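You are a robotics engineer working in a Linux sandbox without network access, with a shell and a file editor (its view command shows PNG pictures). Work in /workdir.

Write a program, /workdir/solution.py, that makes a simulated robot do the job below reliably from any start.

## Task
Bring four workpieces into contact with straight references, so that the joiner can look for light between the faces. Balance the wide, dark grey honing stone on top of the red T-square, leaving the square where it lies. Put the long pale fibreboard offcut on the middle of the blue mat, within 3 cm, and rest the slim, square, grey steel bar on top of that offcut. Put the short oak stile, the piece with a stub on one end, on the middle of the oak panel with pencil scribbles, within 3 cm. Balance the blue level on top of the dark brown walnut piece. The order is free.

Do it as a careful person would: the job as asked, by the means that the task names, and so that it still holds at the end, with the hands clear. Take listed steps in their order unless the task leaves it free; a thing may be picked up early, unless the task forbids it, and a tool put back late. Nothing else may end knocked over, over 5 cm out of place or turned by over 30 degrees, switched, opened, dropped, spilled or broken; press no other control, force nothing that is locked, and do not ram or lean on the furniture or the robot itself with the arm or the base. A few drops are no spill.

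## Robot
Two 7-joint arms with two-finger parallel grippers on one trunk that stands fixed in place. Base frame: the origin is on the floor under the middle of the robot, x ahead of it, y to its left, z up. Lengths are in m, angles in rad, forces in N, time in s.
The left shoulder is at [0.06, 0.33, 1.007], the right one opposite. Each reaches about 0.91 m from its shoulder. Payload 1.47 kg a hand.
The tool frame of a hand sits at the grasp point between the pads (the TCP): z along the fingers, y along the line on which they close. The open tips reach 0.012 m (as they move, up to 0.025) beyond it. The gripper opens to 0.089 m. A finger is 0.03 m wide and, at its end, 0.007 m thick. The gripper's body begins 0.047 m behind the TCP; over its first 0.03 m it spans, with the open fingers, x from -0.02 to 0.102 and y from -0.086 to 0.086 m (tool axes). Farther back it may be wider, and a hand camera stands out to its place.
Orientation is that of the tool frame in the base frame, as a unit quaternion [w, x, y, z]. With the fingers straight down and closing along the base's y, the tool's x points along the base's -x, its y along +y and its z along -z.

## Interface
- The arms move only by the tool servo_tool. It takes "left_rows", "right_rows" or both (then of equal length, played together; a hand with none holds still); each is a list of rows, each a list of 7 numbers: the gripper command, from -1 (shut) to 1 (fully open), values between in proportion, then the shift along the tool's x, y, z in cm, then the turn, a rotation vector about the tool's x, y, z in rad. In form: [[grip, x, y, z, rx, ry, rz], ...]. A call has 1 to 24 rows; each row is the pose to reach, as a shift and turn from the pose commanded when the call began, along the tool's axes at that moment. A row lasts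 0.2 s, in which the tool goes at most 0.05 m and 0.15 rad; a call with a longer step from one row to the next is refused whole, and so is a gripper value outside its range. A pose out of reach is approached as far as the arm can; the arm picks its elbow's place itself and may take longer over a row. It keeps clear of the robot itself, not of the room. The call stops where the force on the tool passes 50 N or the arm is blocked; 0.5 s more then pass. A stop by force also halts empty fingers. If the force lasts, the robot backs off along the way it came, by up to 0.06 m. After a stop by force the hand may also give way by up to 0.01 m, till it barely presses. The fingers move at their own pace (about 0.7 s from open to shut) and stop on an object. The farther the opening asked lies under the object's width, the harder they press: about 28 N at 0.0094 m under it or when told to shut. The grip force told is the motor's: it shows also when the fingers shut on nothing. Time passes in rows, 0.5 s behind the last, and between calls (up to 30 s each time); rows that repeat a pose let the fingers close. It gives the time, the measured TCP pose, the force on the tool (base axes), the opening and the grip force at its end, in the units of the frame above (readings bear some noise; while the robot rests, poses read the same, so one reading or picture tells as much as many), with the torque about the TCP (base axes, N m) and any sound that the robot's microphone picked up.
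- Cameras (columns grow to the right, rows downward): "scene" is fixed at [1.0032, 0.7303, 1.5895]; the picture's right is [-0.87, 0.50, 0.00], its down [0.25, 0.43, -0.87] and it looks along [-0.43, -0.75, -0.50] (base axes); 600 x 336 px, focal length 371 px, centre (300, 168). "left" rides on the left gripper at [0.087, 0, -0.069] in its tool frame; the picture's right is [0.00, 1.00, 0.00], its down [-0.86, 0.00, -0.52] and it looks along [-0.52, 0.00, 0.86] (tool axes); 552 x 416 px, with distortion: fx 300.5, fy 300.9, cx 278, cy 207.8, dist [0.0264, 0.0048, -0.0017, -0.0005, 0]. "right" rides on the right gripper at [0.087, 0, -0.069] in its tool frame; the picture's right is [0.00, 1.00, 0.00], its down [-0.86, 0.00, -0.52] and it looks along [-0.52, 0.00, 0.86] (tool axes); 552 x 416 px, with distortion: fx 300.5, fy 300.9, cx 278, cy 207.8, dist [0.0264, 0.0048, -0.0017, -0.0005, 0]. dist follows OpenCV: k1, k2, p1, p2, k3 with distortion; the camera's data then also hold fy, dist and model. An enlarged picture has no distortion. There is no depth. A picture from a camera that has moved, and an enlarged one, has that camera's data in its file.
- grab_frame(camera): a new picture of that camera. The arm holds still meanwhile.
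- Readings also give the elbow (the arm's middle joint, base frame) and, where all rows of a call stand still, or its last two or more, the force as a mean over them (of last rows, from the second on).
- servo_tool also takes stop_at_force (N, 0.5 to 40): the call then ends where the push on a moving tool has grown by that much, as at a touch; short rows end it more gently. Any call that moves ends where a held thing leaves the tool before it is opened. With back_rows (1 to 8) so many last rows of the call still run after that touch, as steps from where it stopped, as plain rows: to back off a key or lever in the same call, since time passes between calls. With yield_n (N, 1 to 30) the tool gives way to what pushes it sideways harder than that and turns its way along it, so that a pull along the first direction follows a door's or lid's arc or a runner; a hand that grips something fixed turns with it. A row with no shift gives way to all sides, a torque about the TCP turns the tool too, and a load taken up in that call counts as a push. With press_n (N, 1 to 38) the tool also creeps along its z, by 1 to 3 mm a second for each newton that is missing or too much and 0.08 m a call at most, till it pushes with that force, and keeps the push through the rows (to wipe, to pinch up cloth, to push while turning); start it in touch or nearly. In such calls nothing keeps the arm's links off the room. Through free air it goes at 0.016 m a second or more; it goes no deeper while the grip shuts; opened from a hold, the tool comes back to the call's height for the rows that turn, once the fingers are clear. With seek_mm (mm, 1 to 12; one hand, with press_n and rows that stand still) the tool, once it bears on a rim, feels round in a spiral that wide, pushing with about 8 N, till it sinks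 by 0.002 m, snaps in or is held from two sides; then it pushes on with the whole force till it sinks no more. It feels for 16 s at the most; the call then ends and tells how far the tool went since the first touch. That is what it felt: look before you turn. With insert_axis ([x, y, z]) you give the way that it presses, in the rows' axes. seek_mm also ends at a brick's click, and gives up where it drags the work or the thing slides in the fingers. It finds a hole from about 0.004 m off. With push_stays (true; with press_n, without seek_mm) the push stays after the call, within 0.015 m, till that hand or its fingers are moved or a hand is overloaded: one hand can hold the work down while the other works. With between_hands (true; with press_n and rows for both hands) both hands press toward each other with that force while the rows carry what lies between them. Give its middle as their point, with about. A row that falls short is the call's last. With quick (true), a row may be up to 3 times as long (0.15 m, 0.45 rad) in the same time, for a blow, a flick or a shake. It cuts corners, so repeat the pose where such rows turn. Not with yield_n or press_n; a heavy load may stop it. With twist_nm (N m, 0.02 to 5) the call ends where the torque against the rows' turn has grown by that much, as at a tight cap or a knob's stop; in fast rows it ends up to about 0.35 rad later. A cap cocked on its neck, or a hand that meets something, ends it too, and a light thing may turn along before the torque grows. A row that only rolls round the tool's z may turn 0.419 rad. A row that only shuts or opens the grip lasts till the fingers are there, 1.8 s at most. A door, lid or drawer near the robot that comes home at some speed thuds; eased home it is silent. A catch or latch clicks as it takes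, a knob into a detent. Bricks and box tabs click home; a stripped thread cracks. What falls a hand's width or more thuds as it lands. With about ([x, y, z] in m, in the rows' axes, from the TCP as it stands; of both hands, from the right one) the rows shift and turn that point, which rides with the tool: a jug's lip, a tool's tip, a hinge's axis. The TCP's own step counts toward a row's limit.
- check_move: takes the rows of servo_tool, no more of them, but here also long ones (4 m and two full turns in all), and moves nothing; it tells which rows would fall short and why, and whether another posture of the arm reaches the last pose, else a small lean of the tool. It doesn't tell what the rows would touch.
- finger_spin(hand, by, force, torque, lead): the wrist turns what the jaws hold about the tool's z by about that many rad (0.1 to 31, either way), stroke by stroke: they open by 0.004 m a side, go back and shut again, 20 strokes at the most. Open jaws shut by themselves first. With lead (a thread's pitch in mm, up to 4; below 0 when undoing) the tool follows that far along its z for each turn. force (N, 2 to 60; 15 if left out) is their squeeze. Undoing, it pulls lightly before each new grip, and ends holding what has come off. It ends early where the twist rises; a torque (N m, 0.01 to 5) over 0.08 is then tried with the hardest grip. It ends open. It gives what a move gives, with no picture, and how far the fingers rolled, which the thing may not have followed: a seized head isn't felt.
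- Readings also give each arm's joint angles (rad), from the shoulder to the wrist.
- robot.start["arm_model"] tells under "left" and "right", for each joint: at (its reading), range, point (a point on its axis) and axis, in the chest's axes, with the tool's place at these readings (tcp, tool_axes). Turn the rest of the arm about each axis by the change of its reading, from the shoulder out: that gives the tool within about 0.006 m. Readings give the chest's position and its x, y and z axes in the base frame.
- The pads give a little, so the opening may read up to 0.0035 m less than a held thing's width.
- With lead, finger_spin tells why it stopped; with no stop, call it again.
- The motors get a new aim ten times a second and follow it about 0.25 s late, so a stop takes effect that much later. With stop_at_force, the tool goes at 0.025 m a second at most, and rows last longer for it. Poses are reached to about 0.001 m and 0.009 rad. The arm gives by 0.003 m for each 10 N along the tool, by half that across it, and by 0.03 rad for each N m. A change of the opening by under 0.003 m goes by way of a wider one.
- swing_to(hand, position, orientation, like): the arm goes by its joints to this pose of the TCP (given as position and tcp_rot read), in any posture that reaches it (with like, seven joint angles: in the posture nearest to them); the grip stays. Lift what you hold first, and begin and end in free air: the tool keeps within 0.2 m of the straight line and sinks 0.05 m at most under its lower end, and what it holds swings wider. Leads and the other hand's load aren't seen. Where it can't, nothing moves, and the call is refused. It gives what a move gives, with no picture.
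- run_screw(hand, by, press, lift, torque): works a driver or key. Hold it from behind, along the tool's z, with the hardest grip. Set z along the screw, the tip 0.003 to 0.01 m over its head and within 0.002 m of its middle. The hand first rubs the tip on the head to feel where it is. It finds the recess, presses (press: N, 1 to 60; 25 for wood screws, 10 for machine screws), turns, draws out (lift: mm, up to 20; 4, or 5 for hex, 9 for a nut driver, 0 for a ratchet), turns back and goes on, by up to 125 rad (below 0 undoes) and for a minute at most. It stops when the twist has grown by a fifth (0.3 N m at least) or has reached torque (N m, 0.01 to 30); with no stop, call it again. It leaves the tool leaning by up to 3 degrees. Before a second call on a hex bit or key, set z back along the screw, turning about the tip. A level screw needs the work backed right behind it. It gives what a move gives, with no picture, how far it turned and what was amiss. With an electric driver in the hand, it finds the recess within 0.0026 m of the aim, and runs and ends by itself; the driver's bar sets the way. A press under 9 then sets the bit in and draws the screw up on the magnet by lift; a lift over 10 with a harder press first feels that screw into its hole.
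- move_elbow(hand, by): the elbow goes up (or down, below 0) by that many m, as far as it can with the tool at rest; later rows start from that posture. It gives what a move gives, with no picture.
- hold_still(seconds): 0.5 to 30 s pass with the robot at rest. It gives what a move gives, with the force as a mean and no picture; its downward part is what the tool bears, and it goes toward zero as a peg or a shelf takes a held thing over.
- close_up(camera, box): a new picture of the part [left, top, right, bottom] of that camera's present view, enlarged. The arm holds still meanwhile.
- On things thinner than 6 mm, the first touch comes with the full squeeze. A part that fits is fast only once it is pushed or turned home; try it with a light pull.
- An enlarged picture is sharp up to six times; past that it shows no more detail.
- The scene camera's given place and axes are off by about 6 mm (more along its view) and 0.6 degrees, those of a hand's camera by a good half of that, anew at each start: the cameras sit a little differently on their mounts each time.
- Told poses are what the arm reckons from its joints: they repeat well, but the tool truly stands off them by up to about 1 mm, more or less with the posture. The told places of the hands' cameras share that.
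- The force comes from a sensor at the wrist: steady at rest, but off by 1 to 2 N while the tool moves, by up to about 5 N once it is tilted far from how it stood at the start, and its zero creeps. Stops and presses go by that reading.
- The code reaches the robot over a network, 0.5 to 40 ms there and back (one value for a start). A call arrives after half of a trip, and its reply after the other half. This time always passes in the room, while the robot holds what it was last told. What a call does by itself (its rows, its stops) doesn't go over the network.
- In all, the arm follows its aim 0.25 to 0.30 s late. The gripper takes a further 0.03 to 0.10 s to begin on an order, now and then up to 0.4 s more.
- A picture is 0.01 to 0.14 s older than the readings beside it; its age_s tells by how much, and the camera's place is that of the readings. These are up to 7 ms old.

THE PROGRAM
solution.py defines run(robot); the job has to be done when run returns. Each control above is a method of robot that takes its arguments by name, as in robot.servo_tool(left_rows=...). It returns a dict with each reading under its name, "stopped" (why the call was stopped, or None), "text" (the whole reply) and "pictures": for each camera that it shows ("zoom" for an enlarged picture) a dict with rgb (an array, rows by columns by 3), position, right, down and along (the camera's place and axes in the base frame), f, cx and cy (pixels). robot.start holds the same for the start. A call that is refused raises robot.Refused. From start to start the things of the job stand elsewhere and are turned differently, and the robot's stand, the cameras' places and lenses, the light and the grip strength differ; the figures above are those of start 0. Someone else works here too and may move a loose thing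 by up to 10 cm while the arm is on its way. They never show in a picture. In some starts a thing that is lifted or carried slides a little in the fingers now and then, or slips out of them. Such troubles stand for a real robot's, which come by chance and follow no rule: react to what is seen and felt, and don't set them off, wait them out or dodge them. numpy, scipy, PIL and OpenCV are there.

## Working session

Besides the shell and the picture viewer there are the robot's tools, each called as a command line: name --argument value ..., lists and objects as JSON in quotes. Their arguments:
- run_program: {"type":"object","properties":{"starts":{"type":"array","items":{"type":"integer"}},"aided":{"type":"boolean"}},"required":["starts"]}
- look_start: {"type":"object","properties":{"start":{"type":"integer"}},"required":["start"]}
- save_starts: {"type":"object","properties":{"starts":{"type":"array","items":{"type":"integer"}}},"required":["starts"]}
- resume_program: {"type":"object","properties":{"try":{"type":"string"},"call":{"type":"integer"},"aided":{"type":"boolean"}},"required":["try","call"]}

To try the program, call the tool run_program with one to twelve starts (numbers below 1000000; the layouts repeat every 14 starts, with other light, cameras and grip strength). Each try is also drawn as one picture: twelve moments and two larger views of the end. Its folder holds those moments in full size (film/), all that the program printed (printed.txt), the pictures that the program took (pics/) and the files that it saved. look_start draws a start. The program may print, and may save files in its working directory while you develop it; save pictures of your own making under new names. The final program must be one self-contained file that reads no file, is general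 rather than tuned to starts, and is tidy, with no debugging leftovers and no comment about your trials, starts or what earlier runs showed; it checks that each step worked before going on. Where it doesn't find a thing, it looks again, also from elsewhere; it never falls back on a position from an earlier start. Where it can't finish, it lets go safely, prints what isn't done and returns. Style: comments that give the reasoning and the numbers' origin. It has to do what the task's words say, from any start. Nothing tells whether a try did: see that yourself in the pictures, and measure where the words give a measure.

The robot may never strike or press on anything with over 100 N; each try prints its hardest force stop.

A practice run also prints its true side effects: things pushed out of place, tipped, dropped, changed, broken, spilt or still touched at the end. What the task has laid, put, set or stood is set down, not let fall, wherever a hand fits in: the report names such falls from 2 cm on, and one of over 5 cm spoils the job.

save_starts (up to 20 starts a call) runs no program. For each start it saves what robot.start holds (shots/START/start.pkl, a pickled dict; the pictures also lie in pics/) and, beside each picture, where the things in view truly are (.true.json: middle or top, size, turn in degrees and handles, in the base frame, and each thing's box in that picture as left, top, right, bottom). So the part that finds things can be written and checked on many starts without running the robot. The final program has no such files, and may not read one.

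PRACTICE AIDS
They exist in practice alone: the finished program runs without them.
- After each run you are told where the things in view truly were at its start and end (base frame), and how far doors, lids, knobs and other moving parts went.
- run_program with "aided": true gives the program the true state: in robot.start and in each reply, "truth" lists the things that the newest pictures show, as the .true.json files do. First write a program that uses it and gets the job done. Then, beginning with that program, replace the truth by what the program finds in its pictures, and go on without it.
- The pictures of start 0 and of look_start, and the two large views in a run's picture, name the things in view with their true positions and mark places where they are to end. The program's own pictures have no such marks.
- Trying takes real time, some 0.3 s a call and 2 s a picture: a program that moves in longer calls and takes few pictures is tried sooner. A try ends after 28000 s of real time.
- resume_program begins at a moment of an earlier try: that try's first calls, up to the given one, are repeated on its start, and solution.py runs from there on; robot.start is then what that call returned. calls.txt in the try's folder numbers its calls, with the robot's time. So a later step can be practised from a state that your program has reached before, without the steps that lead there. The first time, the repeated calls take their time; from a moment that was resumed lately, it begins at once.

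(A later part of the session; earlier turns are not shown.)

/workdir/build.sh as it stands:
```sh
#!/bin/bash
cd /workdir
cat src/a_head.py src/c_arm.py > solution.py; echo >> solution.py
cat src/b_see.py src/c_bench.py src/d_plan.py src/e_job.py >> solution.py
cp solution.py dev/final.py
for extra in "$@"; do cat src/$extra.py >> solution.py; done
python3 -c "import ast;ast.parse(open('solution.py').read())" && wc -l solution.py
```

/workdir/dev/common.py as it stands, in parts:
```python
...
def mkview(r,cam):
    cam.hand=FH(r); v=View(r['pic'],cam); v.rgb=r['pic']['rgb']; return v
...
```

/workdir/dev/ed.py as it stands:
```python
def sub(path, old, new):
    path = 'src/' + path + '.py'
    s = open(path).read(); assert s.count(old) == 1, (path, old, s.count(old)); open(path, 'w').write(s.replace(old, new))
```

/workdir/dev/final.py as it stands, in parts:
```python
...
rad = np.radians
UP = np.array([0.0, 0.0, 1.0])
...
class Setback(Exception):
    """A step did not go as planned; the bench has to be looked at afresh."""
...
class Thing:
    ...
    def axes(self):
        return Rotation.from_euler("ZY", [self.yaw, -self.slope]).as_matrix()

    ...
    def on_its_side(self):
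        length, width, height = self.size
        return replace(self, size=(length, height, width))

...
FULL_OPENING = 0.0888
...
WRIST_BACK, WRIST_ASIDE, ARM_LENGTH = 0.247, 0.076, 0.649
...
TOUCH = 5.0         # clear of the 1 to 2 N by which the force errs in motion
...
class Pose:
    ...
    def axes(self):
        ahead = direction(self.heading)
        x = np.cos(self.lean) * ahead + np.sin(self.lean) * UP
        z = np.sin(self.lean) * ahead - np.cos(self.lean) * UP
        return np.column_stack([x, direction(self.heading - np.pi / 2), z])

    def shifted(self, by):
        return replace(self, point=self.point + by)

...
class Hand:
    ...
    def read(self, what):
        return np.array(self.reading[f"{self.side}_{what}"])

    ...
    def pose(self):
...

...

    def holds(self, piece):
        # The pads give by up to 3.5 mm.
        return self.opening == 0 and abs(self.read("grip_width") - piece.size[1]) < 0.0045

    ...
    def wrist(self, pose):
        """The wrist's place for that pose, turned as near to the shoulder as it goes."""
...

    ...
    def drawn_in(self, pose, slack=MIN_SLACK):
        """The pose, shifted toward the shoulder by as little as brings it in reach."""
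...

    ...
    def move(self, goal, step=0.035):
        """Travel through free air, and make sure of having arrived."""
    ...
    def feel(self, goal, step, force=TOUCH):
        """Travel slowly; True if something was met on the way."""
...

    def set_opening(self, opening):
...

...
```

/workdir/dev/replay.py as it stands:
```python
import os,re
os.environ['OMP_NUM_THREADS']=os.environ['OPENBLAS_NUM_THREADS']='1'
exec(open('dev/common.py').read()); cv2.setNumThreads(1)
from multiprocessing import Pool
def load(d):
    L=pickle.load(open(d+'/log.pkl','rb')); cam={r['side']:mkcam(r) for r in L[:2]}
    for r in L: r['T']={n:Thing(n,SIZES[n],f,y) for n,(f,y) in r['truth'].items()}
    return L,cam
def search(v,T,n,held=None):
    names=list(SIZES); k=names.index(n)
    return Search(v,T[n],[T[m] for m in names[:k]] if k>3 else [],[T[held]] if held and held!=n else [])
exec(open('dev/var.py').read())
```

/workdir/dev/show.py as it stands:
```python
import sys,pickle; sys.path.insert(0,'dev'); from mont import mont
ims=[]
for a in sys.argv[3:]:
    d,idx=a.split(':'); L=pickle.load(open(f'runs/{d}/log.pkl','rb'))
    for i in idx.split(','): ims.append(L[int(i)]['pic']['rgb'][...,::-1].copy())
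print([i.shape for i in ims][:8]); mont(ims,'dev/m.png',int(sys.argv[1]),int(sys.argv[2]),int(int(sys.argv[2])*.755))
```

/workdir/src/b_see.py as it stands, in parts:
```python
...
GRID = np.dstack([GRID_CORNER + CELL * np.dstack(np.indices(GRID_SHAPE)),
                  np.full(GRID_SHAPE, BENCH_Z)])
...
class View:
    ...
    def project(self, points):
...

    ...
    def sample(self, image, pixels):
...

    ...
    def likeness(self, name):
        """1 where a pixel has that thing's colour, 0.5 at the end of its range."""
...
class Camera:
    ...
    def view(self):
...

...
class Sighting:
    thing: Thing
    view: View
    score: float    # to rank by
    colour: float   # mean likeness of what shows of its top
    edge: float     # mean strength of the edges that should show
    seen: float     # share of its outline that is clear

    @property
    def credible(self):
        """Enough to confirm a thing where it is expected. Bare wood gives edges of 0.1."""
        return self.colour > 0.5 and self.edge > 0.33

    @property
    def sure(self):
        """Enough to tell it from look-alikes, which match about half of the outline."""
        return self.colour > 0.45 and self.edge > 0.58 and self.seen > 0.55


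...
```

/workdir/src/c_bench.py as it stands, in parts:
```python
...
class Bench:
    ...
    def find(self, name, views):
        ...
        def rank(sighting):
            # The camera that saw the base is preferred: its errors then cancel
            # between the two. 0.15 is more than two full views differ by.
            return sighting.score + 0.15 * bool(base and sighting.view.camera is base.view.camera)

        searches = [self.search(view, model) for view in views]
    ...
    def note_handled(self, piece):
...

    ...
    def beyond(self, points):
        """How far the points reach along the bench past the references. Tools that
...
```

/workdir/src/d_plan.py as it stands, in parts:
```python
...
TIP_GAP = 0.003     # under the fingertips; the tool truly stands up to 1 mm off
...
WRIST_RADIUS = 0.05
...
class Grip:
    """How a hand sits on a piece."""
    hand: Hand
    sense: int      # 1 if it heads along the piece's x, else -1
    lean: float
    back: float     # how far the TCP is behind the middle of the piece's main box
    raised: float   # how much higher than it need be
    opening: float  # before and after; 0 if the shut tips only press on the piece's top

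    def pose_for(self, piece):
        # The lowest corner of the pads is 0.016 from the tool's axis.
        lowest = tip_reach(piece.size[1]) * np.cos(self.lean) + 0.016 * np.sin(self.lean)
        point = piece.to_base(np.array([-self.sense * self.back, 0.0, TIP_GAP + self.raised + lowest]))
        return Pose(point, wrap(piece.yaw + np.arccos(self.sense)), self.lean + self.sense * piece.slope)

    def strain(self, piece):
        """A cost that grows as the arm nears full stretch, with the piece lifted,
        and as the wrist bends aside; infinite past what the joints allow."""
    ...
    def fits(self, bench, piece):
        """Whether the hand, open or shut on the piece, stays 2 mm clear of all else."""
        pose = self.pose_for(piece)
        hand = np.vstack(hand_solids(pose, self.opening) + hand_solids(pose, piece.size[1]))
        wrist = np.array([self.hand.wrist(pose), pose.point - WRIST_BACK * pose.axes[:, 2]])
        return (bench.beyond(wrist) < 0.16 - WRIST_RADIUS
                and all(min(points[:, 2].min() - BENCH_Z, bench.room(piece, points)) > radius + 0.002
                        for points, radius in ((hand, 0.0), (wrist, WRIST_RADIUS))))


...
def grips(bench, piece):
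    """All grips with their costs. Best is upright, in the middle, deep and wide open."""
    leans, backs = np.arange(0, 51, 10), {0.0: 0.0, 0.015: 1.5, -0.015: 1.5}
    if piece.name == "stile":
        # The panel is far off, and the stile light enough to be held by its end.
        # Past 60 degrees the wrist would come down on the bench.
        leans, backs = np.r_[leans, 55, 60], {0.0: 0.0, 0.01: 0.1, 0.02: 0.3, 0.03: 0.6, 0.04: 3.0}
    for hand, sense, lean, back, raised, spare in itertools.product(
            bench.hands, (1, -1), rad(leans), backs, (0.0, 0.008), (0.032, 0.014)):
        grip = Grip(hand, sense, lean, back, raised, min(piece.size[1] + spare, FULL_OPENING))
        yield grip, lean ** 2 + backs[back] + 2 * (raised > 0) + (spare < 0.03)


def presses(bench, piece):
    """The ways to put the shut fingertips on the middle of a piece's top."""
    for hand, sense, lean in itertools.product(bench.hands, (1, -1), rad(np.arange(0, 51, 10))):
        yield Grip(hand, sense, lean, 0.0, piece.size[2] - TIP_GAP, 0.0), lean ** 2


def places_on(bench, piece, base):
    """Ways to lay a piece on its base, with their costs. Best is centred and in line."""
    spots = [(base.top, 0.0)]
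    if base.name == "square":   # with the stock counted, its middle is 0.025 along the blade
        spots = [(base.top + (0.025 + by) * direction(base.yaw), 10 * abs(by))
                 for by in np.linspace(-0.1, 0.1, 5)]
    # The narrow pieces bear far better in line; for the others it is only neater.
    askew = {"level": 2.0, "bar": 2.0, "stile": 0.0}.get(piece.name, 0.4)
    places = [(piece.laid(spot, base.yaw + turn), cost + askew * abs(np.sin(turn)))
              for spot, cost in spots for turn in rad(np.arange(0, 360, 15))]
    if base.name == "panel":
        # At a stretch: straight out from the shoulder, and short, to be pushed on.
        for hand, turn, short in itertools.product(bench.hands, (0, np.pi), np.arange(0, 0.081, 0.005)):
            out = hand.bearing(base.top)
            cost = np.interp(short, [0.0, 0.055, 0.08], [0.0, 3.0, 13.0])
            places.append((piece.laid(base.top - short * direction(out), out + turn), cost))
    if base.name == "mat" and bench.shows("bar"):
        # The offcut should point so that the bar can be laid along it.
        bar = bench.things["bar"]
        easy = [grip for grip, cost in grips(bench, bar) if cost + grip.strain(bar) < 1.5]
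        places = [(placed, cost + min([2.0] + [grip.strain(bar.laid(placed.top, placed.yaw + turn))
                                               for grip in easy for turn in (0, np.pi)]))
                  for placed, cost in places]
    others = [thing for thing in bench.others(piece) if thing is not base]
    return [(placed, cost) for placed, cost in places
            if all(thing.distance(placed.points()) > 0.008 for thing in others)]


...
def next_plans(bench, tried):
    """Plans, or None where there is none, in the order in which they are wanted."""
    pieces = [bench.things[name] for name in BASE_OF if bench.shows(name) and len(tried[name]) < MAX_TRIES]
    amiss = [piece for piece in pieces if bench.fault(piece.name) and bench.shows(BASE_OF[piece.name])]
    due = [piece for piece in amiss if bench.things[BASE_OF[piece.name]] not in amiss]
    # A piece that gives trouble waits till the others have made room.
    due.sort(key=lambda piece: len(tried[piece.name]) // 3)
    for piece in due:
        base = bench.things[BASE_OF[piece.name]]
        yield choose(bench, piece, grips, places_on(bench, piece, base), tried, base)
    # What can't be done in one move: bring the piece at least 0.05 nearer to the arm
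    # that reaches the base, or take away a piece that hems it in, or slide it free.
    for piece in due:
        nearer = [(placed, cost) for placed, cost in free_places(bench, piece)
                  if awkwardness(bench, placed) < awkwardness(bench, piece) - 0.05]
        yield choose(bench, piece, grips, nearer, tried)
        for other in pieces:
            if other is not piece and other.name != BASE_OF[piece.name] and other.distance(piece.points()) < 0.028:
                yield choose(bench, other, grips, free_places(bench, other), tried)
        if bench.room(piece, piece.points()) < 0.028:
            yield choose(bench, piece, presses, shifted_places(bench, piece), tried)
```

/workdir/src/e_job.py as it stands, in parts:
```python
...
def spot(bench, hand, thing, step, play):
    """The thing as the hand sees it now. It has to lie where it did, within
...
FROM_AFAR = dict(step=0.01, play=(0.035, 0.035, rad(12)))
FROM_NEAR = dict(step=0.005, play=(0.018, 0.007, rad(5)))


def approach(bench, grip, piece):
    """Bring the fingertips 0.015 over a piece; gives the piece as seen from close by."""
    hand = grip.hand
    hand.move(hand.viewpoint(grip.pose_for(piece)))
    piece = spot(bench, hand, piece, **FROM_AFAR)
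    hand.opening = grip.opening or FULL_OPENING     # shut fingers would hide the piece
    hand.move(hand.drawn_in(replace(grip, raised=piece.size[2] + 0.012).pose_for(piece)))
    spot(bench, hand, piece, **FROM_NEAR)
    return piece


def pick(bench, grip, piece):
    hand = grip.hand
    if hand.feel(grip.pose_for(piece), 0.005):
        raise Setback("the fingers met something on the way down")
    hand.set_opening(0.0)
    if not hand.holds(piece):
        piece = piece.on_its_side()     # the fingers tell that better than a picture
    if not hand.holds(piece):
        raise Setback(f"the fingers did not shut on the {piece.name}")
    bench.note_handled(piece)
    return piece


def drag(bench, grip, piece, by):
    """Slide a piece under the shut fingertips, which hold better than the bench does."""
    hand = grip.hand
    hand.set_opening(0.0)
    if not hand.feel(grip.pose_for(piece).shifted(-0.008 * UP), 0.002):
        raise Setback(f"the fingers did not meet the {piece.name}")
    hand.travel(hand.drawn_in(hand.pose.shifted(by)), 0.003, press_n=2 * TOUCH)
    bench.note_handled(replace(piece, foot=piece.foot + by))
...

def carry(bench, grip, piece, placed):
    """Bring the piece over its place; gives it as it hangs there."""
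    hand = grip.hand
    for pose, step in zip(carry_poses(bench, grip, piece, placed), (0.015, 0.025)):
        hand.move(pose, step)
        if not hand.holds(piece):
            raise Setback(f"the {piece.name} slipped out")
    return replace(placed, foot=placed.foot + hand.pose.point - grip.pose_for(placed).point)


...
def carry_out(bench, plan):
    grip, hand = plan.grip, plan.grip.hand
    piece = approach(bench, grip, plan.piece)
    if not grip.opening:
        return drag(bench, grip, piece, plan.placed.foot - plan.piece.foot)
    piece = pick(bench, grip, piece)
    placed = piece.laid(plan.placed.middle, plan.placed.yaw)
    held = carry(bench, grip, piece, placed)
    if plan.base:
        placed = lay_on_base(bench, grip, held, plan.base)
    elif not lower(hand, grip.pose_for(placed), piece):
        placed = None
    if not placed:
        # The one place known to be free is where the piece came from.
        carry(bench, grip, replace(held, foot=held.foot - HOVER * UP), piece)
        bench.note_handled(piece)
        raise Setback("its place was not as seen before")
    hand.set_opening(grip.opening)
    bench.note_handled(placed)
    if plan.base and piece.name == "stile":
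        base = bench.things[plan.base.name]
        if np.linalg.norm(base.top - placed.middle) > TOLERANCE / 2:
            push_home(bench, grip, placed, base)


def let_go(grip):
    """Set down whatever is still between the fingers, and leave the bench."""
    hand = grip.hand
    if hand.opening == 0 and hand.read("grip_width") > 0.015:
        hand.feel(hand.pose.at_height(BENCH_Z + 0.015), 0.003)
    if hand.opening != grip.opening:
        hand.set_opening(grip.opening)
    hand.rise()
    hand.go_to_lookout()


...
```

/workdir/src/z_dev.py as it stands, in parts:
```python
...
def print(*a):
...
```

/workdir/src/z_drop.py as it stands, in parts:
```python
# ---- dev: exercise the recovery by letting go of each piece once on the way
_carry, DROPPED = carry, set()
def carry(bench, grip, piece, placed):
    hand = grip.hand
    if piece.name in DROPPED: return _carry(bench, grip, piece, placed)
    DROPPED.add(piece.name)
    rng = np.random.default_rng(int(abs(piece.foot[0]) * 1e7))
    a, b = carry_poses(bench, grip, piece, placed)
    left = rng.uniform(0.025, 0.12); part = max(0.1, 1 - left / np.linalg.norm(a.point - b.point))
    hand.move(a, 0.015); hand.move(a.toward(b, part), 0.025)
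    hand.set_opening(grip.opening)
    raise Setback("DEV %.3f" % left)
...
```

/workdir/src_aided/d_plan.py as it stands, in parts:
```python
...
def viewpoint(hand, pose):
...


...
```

run_program --starts '[30,33,34,35,37,40]' --aided true

```text
start 30: the program ran to its end; ended at 316 s after 210 calls; force stops 0; side effects: none; picture: runs/009_start30/film.png
truly, at the start (base frame, m): honing stone middle [0.54, -0.05, 1.05], turned 20.0 degrees; long t-square middle [0.695, -0.19, 1.044], turned -90.0 degrees; fibreboard offcut middle [0.536, 0.147, 1.055], turned -90.0 degrees; top side of the mat top [0.74, 0.25, 1.044], turned -90.0 degrees; steel parallel block middle [0.565, -0.17, 1.051], turned -90.0 degrees; tenoned oak stile middle [0.522, -0.27, 1.055], turned -90.0 degrees; pencilled oak panel middle [0.933, -0.224, 1.05], turned 56.0 degrees; pocket level middle [0.58, -0.37, 1.051], turned -90.0 degrees; walnut sample block middle [0.716, -0.538, 1.052], turned -105.0 degrees; non-slip mat middle [0.74, 0.25, 1.042], turned -90.0 degrees
truly, at the end (base frame, m): honing stone middle [0.73, -0.201, 1.056], turned -30.0 degrees; long t-square middle [0.695, -0.19, 1.044], turned -90.0 degrees; fibreboard offcut middle [0.738, 0.252, 1.059], turned -45.0 degrees; top side of the mat top [0.74, 0.25, 1.044], turned -90.0 degrees; steel parallel block middle [0.728, 0.234, 1.085], turned -133.0 degrees; tenoned oak stile middle [0.935, -0.229, 1.075], turned -83.0 degrees; pencilled oak panel middle [0.933, -0.224, 1.05], turned 56.0 degrees; pocket level middle [0.705, -0.537, 1.075], turned -105.0 degrees; walnut sample block middle [0.716, -0.538, 1.052], turned -105.0 degrees
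All pieces lie on their references.

start 33: the program ran to its end; ended at 325 s after 206 calls; force stops 1, the hardest at 50 N; side effects: none; picture: runs/009_start33/film.png
truly, at the start (base frame, m): honing stone middle [0.552, 0.119, 1.05], turned -1.0 degrees; long t-square middle [0.745, -0.04, 1.044], turned -90.0 degrees; fibreboard offcut middle [0.598, 0.468, 1.055], turned -90.0 degrees; top side of the mat top [0.79, 0.4, 1.044], turned -90.0 degrees; steel parallel block middle [0.615, -0.02, 1.051], turned -90.0 degrees; tenoned oak stile middle [0.572, -0.12, 1.055], turned -90.0 degrees; pencilled oak panel middle [0.986, -0.098, 1.05], turned -45.0 degrees; pocket level middle [0.63, -0.22, 1.051], turned -90.0 degrees; walnut sample block middle [0.702, -0.356, 1.052], turned -96.0 degrees
truly, at the end (base frame, m): honing stone middle [0.782, -0.049, 1.056], turned -45.0 degrees; long t-square middle [0.745, -0.04, 1.044], turned -90.0 degrees; fibreboard offcut middle [0.786, 0.398, 1.059], turned -151.0 degrees; top side of the mat top [0.79, 0.4, 1.044], turned -90.0 degrees; steel parallel block middle [0.746, 0.314, 1.055], turned -67.0 degrees; tenoned oak stile middle [0.982, -0.095, 1.075], turned -74.0 degrees; pencilled oak panel middle [0.986, -0.098, 1.05], turned -45.0 degrees; pocket level middle [0.701, -0.358, 1.075], turned -96.0 degrees; walnut sample block middle [0.702, -0.356, 1.052], turned -96.0 degrees
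Setback with the offcut: the offcut is not where it was seen
Not done: the bar: it does not lie flat on the offcut

start 34: the program ran to its end; ended at 302 s after 187 calls; force stops 0; side effects: none; picture: runs/009_start34/film.png
truly, at the start (base frame, m): honing stone middle [0.521, 0.227, 1.05], turned 106.0 degrees; long t-square middle [0.695, 0.11, 1.044], turned -90.0 degrees; fibreboard offcut middle [0.547, 0.412, 1.055], turned -90.0 degrees; top side of the mat top [0.74, 0.55, 1.044], turned -90.0 degrees; steel parallel block middle [0.565, 0.13, 1.051], turned -90.0 degrees; tenoned oak stile middle [0.523, 0.03, 1.055], turned -90.0 degrees; pencilled oak panel middle [0.94, 0.271, 1.05], turned 93.0 degrees; pocket level middle [0.58, -0.07, 1.051], turned -90.0 degrees; walnut sample block middle [0.678, -0.225, 1.052], turned -83.0 degrees
truly, at the end (base frame, m): honing stone middle [0.728, 0.114, 1.056], turned 76.0 degrees; long t-square middle [0.695, 0.11, 1.044], turned -90.0 degrees; fibreboard offcut middle [0.739, 0.55, 1.059], turned -121.0 degrees; top side of the mat top [0.74, 0.55, 1.044], turned -90.0 degrees; steel parallel block middle [0.739, 0.551, 1.085], turned -31.0 degrees; tenoned oak stile middle [0.944, 0.272, 1.075], turned -94.0 degrees; pencilled oak panel middle [0.94, 0.271, 1.05], turned 93.0 degrees; pocket level middle [0.664, -0.229, 1.075], turned -83.0 degrees; walnut sample block middle [0.678, -0.225, 1.052], turned -83.0 degrees
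All pieces lie on their references.

start 35: the program ran to its end; ended at 303 s after 189 calls; force stops 0; side effects: none; picture: runs/009_start35/film.png
truly, at the start (base frame, m): honing stone middle [0.536, 0.51, 1.05], turned -85.0 degrees; long t-square middle [0.695, 0.21, 1.044], turned -90.0 degrees; fibreboard offcut middle [0.526, 0.661, 1.055], turned -90.0 degrees; top side of the mat top [0.74, 0.65, 1.044], turned -90.0 degrees; steel parallel block middle [0.565, 0.23, 1.051], turned -90.0 degrees; tenoned oak stile middle [0.523, 0.13, 1.055], turned -90.0 degrees; pencilled oak panel middle [0.893, 0.337, 1.05], turned -91.0 degrees; pocket level middle [0.58, 0.03, 1.051], turned -90.0 degrees; walnut sample block middle [0.508, -0.133, 1.052], turned 45.0 degrees; pale pencil middle [0.518, 0.91, 1.043], turned -75.0 degrees
truly, at the end (base frame, m): honing stone middle [0.728, 0.211, 1.056], turned -89.0 degrees; long t-square middle [0.695, 0.21, 1.044], turned -90.0 degrees; fibreboard offcut middle [0.734, 0.648, 1.059], turned -150.0 degrees; top side of the mat top [0.74, 0.65, 1.044], turned -90.0 degrees; steel parallel block middle [0.734, 0.648, 1.085], turned -59.0 degrees; tenoned oak stile middle [0.9, 0.339, 1.075], turned -90.0 degrees; pencilled oak panel middle [0.893, 0.337, 1.05], turned -91.0 degrees; pocket level middle [0.507, -0.132, 1.075], turned -135.0 degrees; walnut sample block middle [0.508, -0.133, 1.052], turned 45.0 degrees
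All pieces lie on their references.

start 37: the program ran to its end; ended at 305 s after 195 calls; force stops 0; side effects: none; picture: runs/009_start37/film.png
truly, at the start (base frame, m): honing stone middle [0.58, -0.17, 1.05], turned -90.0 degrees; long t-square middle [0.695, -0.29, 1.044], turned -90.0 degrees; fibreboard offcut middle [0.577, 0.14, 1.055], turned -90.0 degrees; top side of the mat top [0.74, 0.15, 1.044], turned -90.0 degrees; steel parallel block middle [0.565, -0.27, 1.051], turned -90.0 degrees; tenoned oak stile middle [0.523, -0.37, 1.055], turned -90.0 degrees; pencilled oak panel middle [0.921, -0.153, 1.05], turned 77.0 degrees; pocket level middle [0.58, -0.47, 1.051], turned -90.0 degrees; walnut sample block middle [0.522, -0.606, 1.052], turned -82.0 degrees; pale pencil middle [0.517, 0.41, 1.043], turned -75.0 degrees; non-slip mat middle [0.74, 0.15, 1.042], turned -90.0 degrees
truly, at the end (base frame, m): honing stone middle [0.728, -0.293, 1.056], turned -91.0 degrees; long t-square middle [0.695, -0.29, 1.044], turned -90.0 degrees; fibreboard offcut middle [0.738, 0.152, 1.059], turned 30.0 degrees; top side of the mat top [0.74, 0.15, 1.044], turned -90.0 degrees; steel parallel block middle [0.739, 0.153, 1.086], turned -62.0 degrees; tenoned oak stile middle [0.925, -0.154, 1.075], turned -78.0 degrees; pencilled oak panel middle [0.921, -0.153, 1.05], turned 77.0 degrees; pocket level middle [0.522, -0.606, 1.075], turned -82.0 degrees; walnut sample block middle [0.522, -0.606, 1.052], turned -82.0 degrees; pale pencil middle [0.517, 0.41, 1.043], turned -75.0 degrees
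All pieces lie on their references.

start 40: the program ran to its end; ended at 293 s after 184 calls; force stops 0; side effects: none; picture: runs/009_start40/film.png
truly, at the start (base frame, m): honing stone middle [0.507, -0.157, 1.05], turned 54.0 degrees; long t-square middle [0.695, -0.29, 1.044], turned -90.0 degrees; fibreboard offcut middle [0.512, 0.114, 1.055], turned -90.0 degrees; top side of the mat top [0.74, 0.15, 1.044], turned -90.0 degrees; steel parallel block middle [0.565, -0.27, 1.051], turned -90.0 degrees; tenoned oak stile middle [0.522, -0.37, 1.055], turned -90.0 degrees; pencilled oak panel middle [0.948, -0.373, 1.05], turned -32.0 degrees; pocket level middle [0.58, -0.47, 1.051], turned -90.0 degrees; walnut sample block middle [0.536, -0.594, 1.052], turned 164.0 degrees; non-slip mat middle [0.74, 0.15, 1.042], turned -90.0 degrees; pale pencil middle [0.517, 0.41, 1.043], turned -75.0 degrees
truly, at the end (base frame, m): honing stone middle [0.728, -0.294, 1.056], turned 60.0 degrees; long t-square middle [0.695, -0.29, 1.044], turned -90.0 degrees; fibreboard offcut middle [0.742, 0.151, 1.059], turned 30.0 degrees; top side of the mat top [0.74, 0.15, 1.044], turned -90.0 degrees; steel parallel block middle [0.743, 0.153, 1.085], turned -59.0 degrees; tenoned oak stile middle [0.951, -0.373, 1.075], turned -93.0 degrees; pencilled oak panel middle [0.948, -0.373, 1.05], turned -32.0 degrees; pocket level middle [0.535, -0.596, 1.075], turned -17.0 degrees; walnut sample block middle [0.536, -0.594, 1.052], turned 164.0 degrees; pale pencil middle [0.517, 0.41, 1.043], turned -75.0 degrees
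truly, parts that move: blue tool case lid turns from 0 (shut) to 105 (open) degrees: -0 at the start, -0 to -0 on the way, -0 at the end
Setback with the stile: stopped in row 4 (right hand): the held thing left the t
All pieces lie on their references.
```

```bash
cd /workdir && grep -v "  find \(mat\|square\|walnut\|stone\|level\|panel\|offcut\)" runs/009_start33/out.txt | cut -c1-175 | awk 'NR<=30' ; echo ...; grep -n "stopped" runs/009_*/out.txt | cut -c1-220; echo ...; tail -32 runs/009_start33/out.txt | grep -v "  find \(mat\|square\|walnut\|stone\|level\|panel\|stile\)" | cut -c1-175
```

```text
  find bar v2 l [ 0.61  -0.014  0.   ] sc 0.67 col 0.84 edge 0.66 seen 1.00 slope 0.00 w 0.024 err [-5.  6.  0.] 0.0
  find stile v4 rZ [ 0.561 -0.125  0.   ] sc 0.61 col 0.93 edge 0.55 seen 1.00 slope 0.00 w 0.040 err [ 2. -5.  0.] 0.0
PLAN call 12 stile -> panel right lean 60 back 0.030 raised 0.000 open 0.072 pick 0 place 14 [-0.039 -0.009  0.   ]
  sight stile v5 r [ 0.559 -0.121  0.   ] sc 0.53 col 0.80 edge 0.55 seen 1.00 slope 0.00 w 0.040 err [-0. -1.  0.] 0.0 off [-2.  4.  0.] 0.0
  sight stile v6 r [ 0.553 -0.12   0.   ] sc 0.47 col 0.91 edge 0.49 seen 0.83 slope 0.00 w 0.040 err [-6.  0.  0.] 0.0 off [-6.  1.  0.] 0.0
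    feel False [-0.2  0.8  0.5] [ 0.  -0.4 -0.1] 0.0721
PRINT Setback with the stile: DEV 0.090
  find bar v7 l [ 0.611 -0.015 -0.013] sc 0.68 col 0.83 edge 0.69 seen 1.00 slope 0.00 w 0.024 err [-4.  5.  0.] -0.8
  find stile v10 lZ [ 0.833 -0.118 -0.089] sc 0.61 col 0.93 edge 0.55 seen 1.00 slope -0.08 w 0.040 err [-9.  5.  0.] -0.1
PLAN call 29 stile -> panel right lean 55 back 0.030 raised 0.000 open 0.072 pick -5 place 14 [-0.048 -0.012  0.   ]
  sight stile v11 r [ 0.84  -0.124 -0.103] sc 0.62 col 0.90 edge 0.58 seen 1.00 slope -0.07 w 0.040 err [-2. -0.  0.] -0.9 off [ 7. -6.  0.] -0.8
  sight stile v12 r [ 0.84  -0.124 -0.103] sc 0.54 col 0.83 edge 0.58 seen 0.89 slope -0.07 w 0.040 err [-2.  0.  0.] -0.9 off [-0.  1. -0.] 0.0
    feel False [0.1 0.3 0.4] [-0.2 -0.3 -0.1] 0.0721
  sight panel v13 r [ 0.979 -0.098  2.358] sc 0.31 col 0.77 edge 0.48 seen 0.70 slope 0.00 w 0.140 err [-5. -5.  0.] 0.1 off [-4.  3.  0.] 0.3
    feel False [-0.1 -0.7 -0.8] [-0.3 -0.5 -0.8] 0.04
    feel True [-0.1  0.2  8. ] [ 0.1 -0.5  0.9] 0.04
  sight panel v14 r [ 0.979 -0.1    2.354] sc 0.48 col 0.86 edge 0.57 seen 0.82 slope 0.00 w 0.140 err [-3. -7.  0.] -0.2 off [-2.  1.  0.] 0.0
  sight stile v15 r [ 0.928 -0.111  0.267] sc 0.42 col 0.85 edge 0.41 seen 1.00 slope 0.00 w 0.040 err [-1. -0.  0.] 0.3 off [0. 0. 0.] 0.8
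    feel False [ 0.4 -0.2 -0.5] [-0.3 -0.5  0.1] 0.0
    feel False [-0.5 -0.3 -0.2] [-0.2 -0.5 -0.1] 0.0
  find bar v16 l [ 0.61  -0.015  0.   ] sc 0.69 col 0.85 edge 0.68 seen 1.00 slope 0.00 w 0.024 err [-5.  5.  0.] 0.0
  find stile v18 rZ [ 0.965 -0.105  0.289] sc 0.58 col 0.93 edge 0.52 seen 1.00 slope 0.00 w 0.040 err [-7. -5.  0.] 0.5
PLAN call 59 level -> walnut right lean 20 back 0.000 raised 0.000 open 0.060 pick 0 place -6 [0. 0. 0.]
  sight level v19 r [ 0.627 -0.221 -0.006] sc 0.81 col 0.78 edge 0.85 seen 1.00 slope 0.00 w 0.028 err [-3. -1.  0.] -0.4 off [-4.  4.  0.] -0.4
  sight level v20 r [ 0.626 -0.221  0.   ] sc 0.64 col 0.88 edge 0.93 seen 0.67 slope 0.00 w 0.028 err [-4. -1.  0.] 0.0 off [-1.  1.  0.] 0.4
    feel False [ 0.1 -0.4  0.4] [-0.3  0.  -0.2] 0.06
PRINT Setback with the level: DEV 0.115
  find bar v21 l [ 0.612 -0.015  0.   ] sc 0.70 col 0.88 edge 0.67 seen 1.00 slope 0.00 w 0.024 err [-3.  5.  0.] 0.0
  find stile v23 rZ [ 0.965 -0.105  0.284] sc 0.60 col 0.93 edge 0.54 seen 1.00 slope 0.00 w 0.040 err [-7. -5.  0.] 0.3
NOPLAN level
...
runs/009_start33/out.txt:158:     stopped: stopped in row 4 (right hand): the force on the tool passed its limit at 50 N (the readings are from after the stop); the commanded pose is 
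runs/009_start40/out.txt:14:     stopped: stopped in row 4 (right hand): the held thing left the tool; the commanded pose is now the measured one
runs/009_start40/out.txt:15:PRINT Setback with the stile: stopped in row 4 (right hand): the held thing left the tool; the commanded pose is now the measured one
...
    feel True [ 0.2 -0.1  9.6] [-0.8  0.2  0.3] 0.0
     stopped: stopped in row 4 (right hand): the force on the tool passed its limit at 50 N (the readings are from after the stop); the commanded pose is 
  find offcut v60 l [0.779 0.398 0.507] sc 0.66 col 0.93 edge 0.69 seen 0.86 slope 0.00 w 0.070 err [ 6. -3.  0.] 0.1
  find bar v63 lZ [0.742 0.314 0.405] sc 0.72 col 0.99 edge 0.62 seen 1.00 slope 0.00 w 0.024 err [-4.  2.  0.] 0.2
PLAN call 187 level -> walnut right lean 40 back -0.015 raised 0.008 open 0.042 pick 8 place -6 [0. 0. 0.]
  sight level v64 r [ 0.644 -0.277  0.124] sc 0.87 col 0.87 edge 0.85 seen 1.00 slope 0.00 w 0.028 err [-3. -1.  0.] -0.9 off [-2.  2.  0.] -0.7
  sight level v65 r [ 0.643 -0.276  0.13 ] sc 0.54 col 0.99 edge 0.93 seen 0.51 slope 0.00 w 0.028 err [-4.  0.  0.] -0.5 off [-1.  1.  0.] 0.4
    feel False [ 0.8  0.1 -0.3] [-0.7  0.  -0.1] 0.042
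  sight walnut v66 r [ 0.7   -0.358  3.039] sc 0.16 col 0.99 edge 0.67 seen 0.26 slope 0.00 w 0.080 err [-1. -3.  0.] 0.1 off [-2. -1.  0.] 0.4
    feel False [-0.1  0.   1. ] [-0.7  0.1 -1.3] 0.0281
    feel True [-0.3  0.2  8. ] [-0.6 -0.1  0.3] 0.0281
  find offcut v67 l [0.779 0.398 0.507] sc 0.65 col 0.93 edge 0.69 seen 0.86 slope 0.00 w 0.070 err [ 6. -3.  0.] 0.1
  find bar v70 lZ [0.742 0.314 0.405] sc 0.73 col 1.00 edge 0.63 seen 1.00 slope 0.00 w 0.024 err [-4.  2.  0.] 0.2
NOPLAN bar
NOPLAN bar
NOPLAN bar
PRINT Not done: the bar: it does not lie flat on the offcut
cpu 71
```

```bash
cd /workdir && python3 dev/stat.py 'runs/009*' 2>/dev/null | cut -c1-150; grep -h "PLAN.*None\|PLAN.*raised 0.0[0-9][1-9]" runs/009*/out.txt | cut -c1-150
```

```text
009_start30 {'find stile': 4, 'NOPLAN stile': 4}
009_start33 2   sight offcut v36 l sc -0.00 col 0.55 edge 0.16 seen 0.62 err [-46. -14.   0.] -0.7 off [-13.  -2.   0.] -0.7
009_start33 {'NOPLAN level': 8, 'NOPLAN bar': 4}
009_start37 {'NOPLAN stone': 1}
find bar 63 err [11.   9.  21.3] off [0. 0. 0.] min col/edge/seen [0.83 0.59 0.86] edge med/max 0.72 0.78
find level 66 err [7.  8.  1.3] off [0. 0. 0.] min col/edge/seen [0.73 0.76 0.97] edge med/max 0.82 0.86
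find mat 65 err [5.  9.  1.1] off [0. 0. 0.] min col/edge/seen [0.51 0.74 0.79] edge med/max 0.87 0.9
find offcut 64 err [6.  5.  1.2] off [0. 0. 0.] min col/edge/seen [0.52 0.59 0.85] edge med/max 0.65 0.76
find panel 65 err [27.  15.   1.4] off [0. 0. 0.] min col/edge/seen [0.71 0.6  0.82] edge med/max 0.73 0.79
find square 66 err [12. 13.  1.] off [0. 0. 0.] min col/edge/seen [0.71 0.73 0.86] edge med/max 0.82 0.88
find stone 66 err [11.  12.   1.9] off [0. 0. 0.] min col/edge/seen [0.74 0.66 0.83] edge med/max 0.74 0.81
find walnut 65 err [17.   6.   1.8] off [0. 0. 0.] min col/edge/seen [0.49 0.62 0.67] edge med/max 0.77 0.82
findZ bar 3 err [4.  2.  0.2] off [0. 0. 0.] min col/edge/seen [0.99 0.62 1.  ] edge med/max 0.63 0.63
findZ mat 1 err [1.  5.  0.3] off [0. 0. 0.] min col/edge/seen [0.71 0.88 1.  ] edge med/max 0.88 0.88
findZ offcut 2 err [1.  4.  0.6] off [0. 0. 0.] min col/edge/seen [0.95 0.62 1.  ] edge med/max 0.62 0.62
findZ panel 1 err [11.  16.   0.6] off [0. 0. 0.] min col/edge/seen [0.82 0.46 1.  ] edge med/max 0.46 0.46
findZ stile 66 err [ 12.   12.  179.6] off [0. 0. 0.] min col/edge/seen [0.78 0.45 0.62] edge med/max 0.53 0.67
findZ walnut 1 err [1.  0.  0.2] off [0. 0. 0.] min col/edge/seen [0.84 0.84 0.84] edge med/max 0.84 0.84
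sight1 bar 10 err [ 3.   2.  20.8] off [5. 9. 1.] min col/edge/seen [0.88 0.78 0.86] edge med/max 0.85 0.88
sight1 level 13 err [4.  1.  0.9] off [8.  7.  1.1] min col/edge/seen [0.65 0.84 0.87] edge med/max 0.87 0.94
sight1 offcut 13 err [4.  1.  1.2] off [7.  5.  1.4] min col/edge/seen [0.88 0.54 1.  ] edge med/max 0.72 0.87
sight1 stile 12 err [4. 2. 3.] off [10.   8.   1.6] min col/edge/seen [0.8 0.5 1. ] edge med/max 0.6 0.65
sight1 stone 12 err [3. 2. 1.] off [8.  7.  2.2] min col/edge/seen [0.87 0.73 1.  ] edge med/max 0.84 0.89
sight2 bar 10 err [15.   1.  21.3] off [16.   1.   0.5] min col/edge/seen [0.7  0.83 0.45] edge med/max 0.87 0.89
sight2 level 13 err [17.   1.   0.7] off [13.   1.   0.4] min col/edge/seen [0.51 0.92 0.51] edge med/max 0.94 0.95
sight2 offcut 12 err [3.  3.  0.8] off [4.  1.  0.7] min col/edge/seen [0.76 0.52 0.6 ] edge med/max 0.76 0.89
sight2 stile 12 err [6.  2.  2.2] off [6.  1.  0.8] min col/edge/seen [0.68 0.49 0.73] edge med/max 0.54 0.58
sight2 stone 12 err [3.  2.  0.8] off [3.  1.  1.1] min col/edge/seen [0.87 0.75 0.53] edge med/max 0.86 0.91
sight3 mat 6 err [5.  2.  3.4] off [6.  9.  3.4] min col/edge/seen [0.93 0.76 0.17] edge med/max 0.88 0.92
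sight3 offcut 4 err [2.  1.  0.9] off [6.  3.  1.1] min col/edge/seen [0.78 0.81 0.32] edge med/max 0.84 0.92
sight3 panel 6 err [7.  5.  1.4] off [ 5.  13.   1.1] min col/edge/seen [0.76 0.48 0.55] edge med/max 0.54 0.72
sight3 square 6 err [28.   4.   1.1] off [26. 18.  1.] min col/edge/seen [0.76 0.78 0.16] edge med/max 0.9 0.95
sight3 walnut 6 err [21.   3.   1.4] off [23.   3.   1.3] min col/edge/seen [0.6  0.47 0.26] edge med/max 0.77 0.88
sight4 panel 2 err [3.  7.  0.5] off [2.  1.  0.6] min col/edge/seen [0.86 0.57 0.82] edge med/max 0.64 0.7
sight5 stile 2 err [2.  0.  0.5] off [1.  0.  0.8] min col/edge/seen [0.85 0.41 1.  ] edge med/max 0.5 0.59
PLAN call 121 stone -> square right lean 40 back 0.000 raised 0.008 open 0.077 pick 59 place 60 [-0.     0.025  0.   ]
PLAN call 141 stile -> panel right lean 50 back 0.030 raised 0.008 open 0.054 pick 46 place 7 [0. 0. 0.]
PLAN call 134 offcut -> mat left lean 30 back 0.000 raised 0.008 open 0.089 pick 76 place 30 [0. 0. 0.]
PLAN call 172 level -> None right lean 10 back 0.000 raised 0.019 open 0.000 pick 7 place 7 [ 0.619 -0.258  1.04 ]
PLAN call 187 level -> walnut right lean 40 back -0.015 raised 0.008 open 0.042 pick 8 place -6 [0. 0. 0.]
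```

```bash
cd /workdir && sed -n 148,158p runs/009_start33/out.txt | cut -c1-330; sed -n 170,182p runs/009_start33/calls.txt; grep "find stile\|PLAN" runs/009_start30/out.txt | cut -c1-140 | head -24; python3 dev/show.py 3 450 009_start33:58,59,64,63 009_start30:9,10
```

```text
  find stone v54 r [ 0.776 -0.057  0.775] sc 0.72 col 0.87 edge 0.70 seen 1.00 slope 0.00 w 0.045 err [-10.  -1.   0.] -0.6
  find offcut v53 l [0.779 0.398 0.507] sc 0.76 col 0.94 edge 0.69 seen 1.00 slope 0.00 w 0.070 err [ 6. -3.  0.] 0.1
  find bar v57 lZ [0.742 0.314 0.405] sc 0.72 col 0.99 edge 0.63 seen 1.00 slope 0.00 w 0.024 err [-4.  2.  0.] 0.2
NOPLAN level
NOPLAN bar
NOPLAN level
PLAN call 172 level -> None right lean 10 back 0.000 raised 0.019 open 0.000 pick 7 place 7 [ 0.619 -0.258  1.04 ]
  sight level v58 r [ 0.648 -0.279  0.13 ] sc 0.82 col 0.75 edge 0.87 seen 1.00 slope 0.00 w 0.028 err [-1. -1. -3.] -0.6 off [-2.  3.  0.] 0.0
  sight level v59 r [ 0.646 -0.279  0.13 ] sc 0.77 col 0.75 edge 0.94 seen 0.86 slope 0.00 w 0.028 err [-3. -0. -3.] -0.6 off [-2.  1.  0.] 0.0
    feel True [ 0.2 -0.1  9.6] [-0.8  0.2  0.3] 0.0
     stopped: stopped in row 4 (right hand): the force on the tool passed its limit at 50 N (the readings are from after the stop); the commanded pose is 
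170 275.7 s close_up
171 275.8 s close_up
172 277.6 s check_move
173 280.9 s servo_tool
174 280.9 s grab_frame
175 282.4 s servo_tool
176 282.4 s grab_frame
177 284.0 s servo_tool
178 286.7 s servo_tool
179 287.9 s servo_tool
180 289.5 s servo_tool
181 291.0 s servo_tool
182 294.3 s servo_tool
  find stile v4 rZ [ 0.506 -0.273  0.   ] sc 0.63 col 0.91 edge 0.59 seen 1.00 slope 0.00 w 0.040 err [-4. -3.  0.] 0.0
PLAN call 12 stile -> panel right lean 60 back 0.010 raised 0.000 open 0.072 pick 0 place 7 [0. 0. 0.]
  find stile NONE
  find stile NONE
  find stile v25 lZ [ 0.806 -0.223  0.59 ] sc 0.46 col 0.81 edge 0.48 seen 1.00 slope 0.00 w 0.040 err [-1. -3. -8.] -0.2
NOPLAN stile
PLAN call 52 level -> walnut right lean 20 back 0.000 raised 0.000 open 0.060 pick 0 place -15 [0. 0. 0.]
  find stile NONE
  find stile NONE
  find stile v42 lZ [ 0.806 -0.223 -2.529] sc 0.49 col 0.84 edge 0.48 seen 1.00 slope 0.00 w 0.040 err [-1. -3. -8.] -178.9
NOPLAN stile
PLAN call 87 level -> walnut right lean 10 back 0.015 raised 0.000 open 0.060 pick -14 place -16 [0. 0. 0.]
  find stile v48 lZ [ 0.806 -0.222 -2.445] sc 0.37 col 0.91 edge 0.50 seen 0.66 slope 0.00 w 0.040 err [ 0. -2. -8.] -174.1
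NOPLAN stile
PLAN call 106 stone -> square right lean 20 back 0.000 raised 0.000 open 0.077 pick 110 place 45 [0.    0.025 0.   ]
  find stile v53 lZ [ 0.807 -0.224 -2.507] sc 0.37 col 0.95 edge 0.50 seen 0.62 slope 0.00 w 0.040 err [-0. -5. -8.] -177.6
NOPLAN stile
PLAN call 121 stone -> square right lean 40 back 0.000 raised 0.008 open 0.077 pick 59 place 60 [-0.     0.025  0.   ]
  find stile v59 rZ [ 0.792 -0.224  0.808] sc 0.50 col 0.88 edge 0.50 seen 0.90 slope 0.00 w 0.040 err [-12.   8.   0.] 1.3
PLAN call 141 stile -> panel right lean 50 back 0.030 raised 0.008 open 0.054 pick 46 place 7 [0. 0. 0.]
  find stile v65 lZ [ 0.914 -0.221 -3.013] sc 0.46 col 0.83 edge 0.46 seen 1.00 slope 0.00 w 0.040 err [-7. 10.  0.] -179.6
PLAN call 161 offcut -> mat left lean 20 back 0.000 raised 0.000 open 0.089 pick -90 place -30 [0. 0. 0.]
  find stile v70 lZ [ 0.913 -0.22  -3.013] sc 0.47 col 0.85 edge 0.46 seen 1.00 slope 0.00 w 0.040 err [-8. 12.  0.] -179.6
PLAN call 176 offcut -> mat left lean 30 back 0.000 raised 0.000 open 0.089 pick -49 place -45 [0. 0. 0.]
[(416, 552, 3), (416, 552, 3), (416, 552, 3), (417, 552, 3), (417, 552, 3), (417, 552, 3)]
```

View /workdir/dev/m.png

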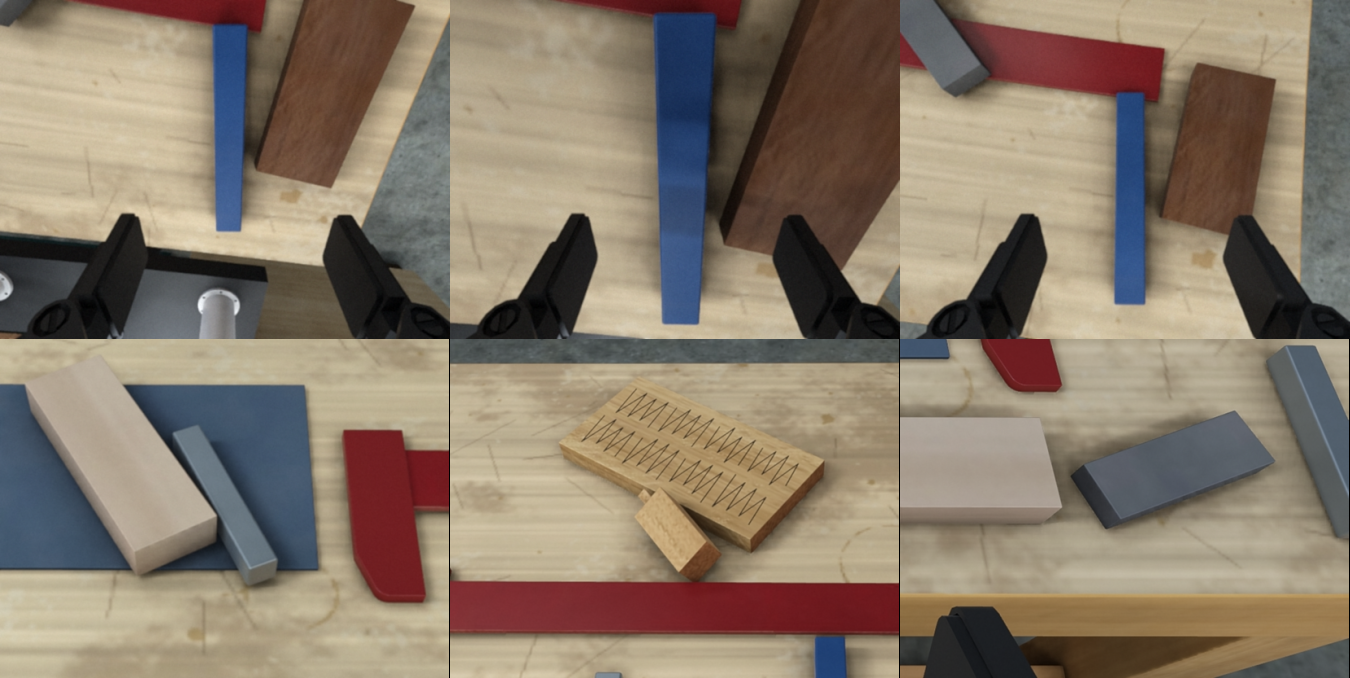

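```bash
cd /workdir && python3 - <<'EOF'
exec(open('dev/ed.py').read())
sub('b_see', '''        """Enough to confirm a thing where it is expected. Bare wood gives edges of 0.1."""
        return self.colour > 0.5 and self.edge > 0.33
''', '''        """Enough to confirm a thing where it is expected: the two add up to 1.1
        or more where it is, and to 0.75 at most where it has gone."""
        return self.colour + self.edge > 0.95
''')
sub('c_bench', '''            # The camera that saw the base is preferred: its errors then cancel
            # between the two. 0.15 is more than two full views differ by.
            return sighting.score + 0.15 * bool(base and sighting.view.camera is base.view.camera)
''', '''            # Two full views score within about 0.1 of each other. Of them, that of
            # the base's camera is best, whose errors cancel between the two things,
            # and else the nearer one. A hidden stub is taken to point as before.
            same_camera = bool(base and sighting.view.camera is base.view.camera)
            same_way = bool(known and np.cos(sighting.thing.yaw - known.yaw) > 0)
            distance = np.linalg.norm(sighting.thing.foot - sighting.view.position)
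            return sighting.score + 0.15 * same_camera + 0.05 * same_way - 0.4 * distance
''')
sub('d_plan', "    opening: float  # before and after; 0 if the shut tips only press on the piece's top\n", "    opening: float  # before and after\n    lifts: bool     # if not, it only serves to slide the piece\n")
sub('d_plan', '''        wrist = np.array([self.hand.wrist(pose), pose.point - WRIST_BACK * pose.axes[:, 2]])
''', '''        wrist = np.vstack([(self.hand.wrist(p), p.point - WRIST_BACK * p.axes[:, 2])
                           for p in (pose, self.hand.viewpoint(pose))])
''')
sub('d_plan', "bench.beyond(wrist) < 0.16 - WRIST_RADIUS", "bench.beyond(wrist) < 0.19 - WRIST_RADIUS")
sub('d_plan', "min(piece.size[1] + spare, FULL_OPENING))\n", "min(piece.size[1] + spare, FULL_OPENING), True)\n")
s=open('src/d_plan.py').read()
a=s.index("def presses("); b=s.index("def places_on(")
s=s[:a]+'''def pinches(bench, piece):
    """Grips for a piece that is hemmed in: anywhere along it, and as little as 7 mm deep."""
    length, width, height = piece.size
    for hand, sense, lean, back, raised in itertools.product(
            bench.hands, (1, -1), rad(np.arange(0, 51, 10)),
            np.linspace(-0.5, 0.5, 9) * length, (0.0, height - TIP_GAP - 0.007)):
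        grip = Grip(hand, sense, lean, back, raised, width + 0.014, False)
        yield grip, lean ** 2 + 20 * abs(back) + 2 * (raised > 0)


'''+s[b:]
open('src/d_plan.py','w').write(s)
sub('d_plan', "piece, presses, shifted", "piece, pinches, shifted")
s=open('src/e_job.py').read()
a=s.index("def approach("); b=s.index("def carry(")
s=s[:a]+'''def pick(bench, grip, piece):
    """Shut the fingers on a piece; gives the piece as it lies between them."""
    hand = grip.hand
    hand.opening = grip.opening
    hand.move(hand.viewpoint(grip.pose_for(piece)))
    piece = spot(bench, hand, piece, **FROM_AFAR)
    hand.move(hand.drawn_in(replace(grip, raised=piece.size[2] + 0.012).pose_for(piece)), 0.02)
    spot(bench, hand, piece, **FROM_NEAR)
    if hand.feel(grip.pose_for(piece), 0.005):
        raise Setback("the fingers met something on the way down")
    hand.set_opening(0.0)
    # The fingers tell better than a picture whether it has rolled over.
    for lying in (piece, piece.on_its_side()):
        if hand.holds(lying) or hand.holds_something and not grip.lifts:
            bench.note_handled(lying)
            return lying
    raise Setback(f"the fingers did not shut on the {piece.name}")


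'''+s[b:]
open('src/e_job.py','w').write(s)
sub('e_job', '''    piece = approach(bench, grip, plan.piece)
    if not grip.opening:
        return drag(bench, grip, piece, plan.placed.foot - plan.piece.foot)
    piece = pick(bench, grip, piece)
''', '''    piece = pick(bench, grip, plan.piece)
    if not grip.lifts:
        # Its other end drags, with at most the 6 N that the heaviest piece weighs.
        hand.move(hand.pose.shifted(0.004 * UP))
        if hand.feel(hand.pose.shifted(plan.placed.foot - plan.piece.foot), 0.004, TOUCH + 6):
            raise Setback(f"the {piece.name} did not slide freely")
        return
''')
sub('e_job', '''    if hand.opening == 0 and hand.read("grip_width") > 0.015:
''', '''    if hand.holds_something:
''')
sub('c_arm', '''    def holds(self, piece):
        # The pads give by up to 3.5 mm.
        return self.opening == 0 and abs(''', '''    @property
    def holds_something(self):
        return self.opening == 0 and self.read("grip_width") > 0.016    # no piece is thinner

    def holds(self, piece):
        # The pads give by up to 3.5 mm.
        return self.holds_something and abs(''')
sub('e_job', "FROM_NEAR = dict(step=0.005, play=(0.018, 0.007, rad(5)))", "FROM_NEAR = dict(step=0.006, play=(0.02, 0.007, rad(5)))")
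sub('z_drop', "left = rng.uniform(0.025, 0.12)", "left = rng.uniform(*{'stile': (0.06, 0.14), 'level': (0.04, 0.09), 'bar': (0.04, 0.09), 'stone': (0.03, 0.12)}[piece.name])")
sub('z_drop', "DROPPED = carry, set()", "DROPPED = carry, {'offcut'}")
EOF
./build.sh z_dev z_drop && python3 -c "import solution" && rm -rf __pycache__
cat > dev/t_area.py <<'EOF'
exec(open('dev/replay.py').read())
for d in sorted(glob.glob(sys.argv[1])):
    L,cam=load(d); views=[mkview(r,cam[r['side']]) for r in L[2:4]]
    bare = np.any([view.sample(view.likeness("bench") * view.clear, view.project(GRID)) > 0.5 for view in views], 0)
    bare = cv2.morphologyEx(np.uint8(bare), cv2.MORPH_OPEN, np.ones((9, 9))); P=GRID[bare>0][:,:2]-L[3]['T']['mat'].foot[:2]
    print(d[14:],P.min(0),P.max(0),end=' | ')
EOF
python3 dev/t_area.py 'runs/00[89]*'
```

```text
1207 solution.py
19 [-0.29 -0.85] [0.35 0.56] | 20 [-0.29 -0.85] [0.39 0.49] | 22 [-0.29 -0.85] [0.38 0.38] | 23 [-0.28 -0.84] [0.38 0.71] | 24 [-0.29 -0.85] [0.38 0.76] | 25 [-0.29 -0.85] [0.38 0.68] | 26 [-0.29 -0.85] [0.38 0.68] | 27 [-0.29 -0.85] [0.38 0.76] | 29 [-0.29 -0.84] [0.38 0.76] | 30 [-0.29 -0.84] [0.36 0.65] | 31 [-0.29 -0.85] [0.38 0.78] | 32 [-0.3  -0.84] [0.39 0.77] | 30 [-0.29 -0.84] [0.36 0.65] | 33 [-0.29 -0.85] [0.33 0.56] | 34 [-0.29 -0.85] [0.38 0.49] | 35 [-0.29 -0.85] [0.39 0.39] | 37 [-0.29 -0.85] [0.39 0.7 ] | 40 [-0.29 -0.85] [0.38 0.7 ] | 
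```

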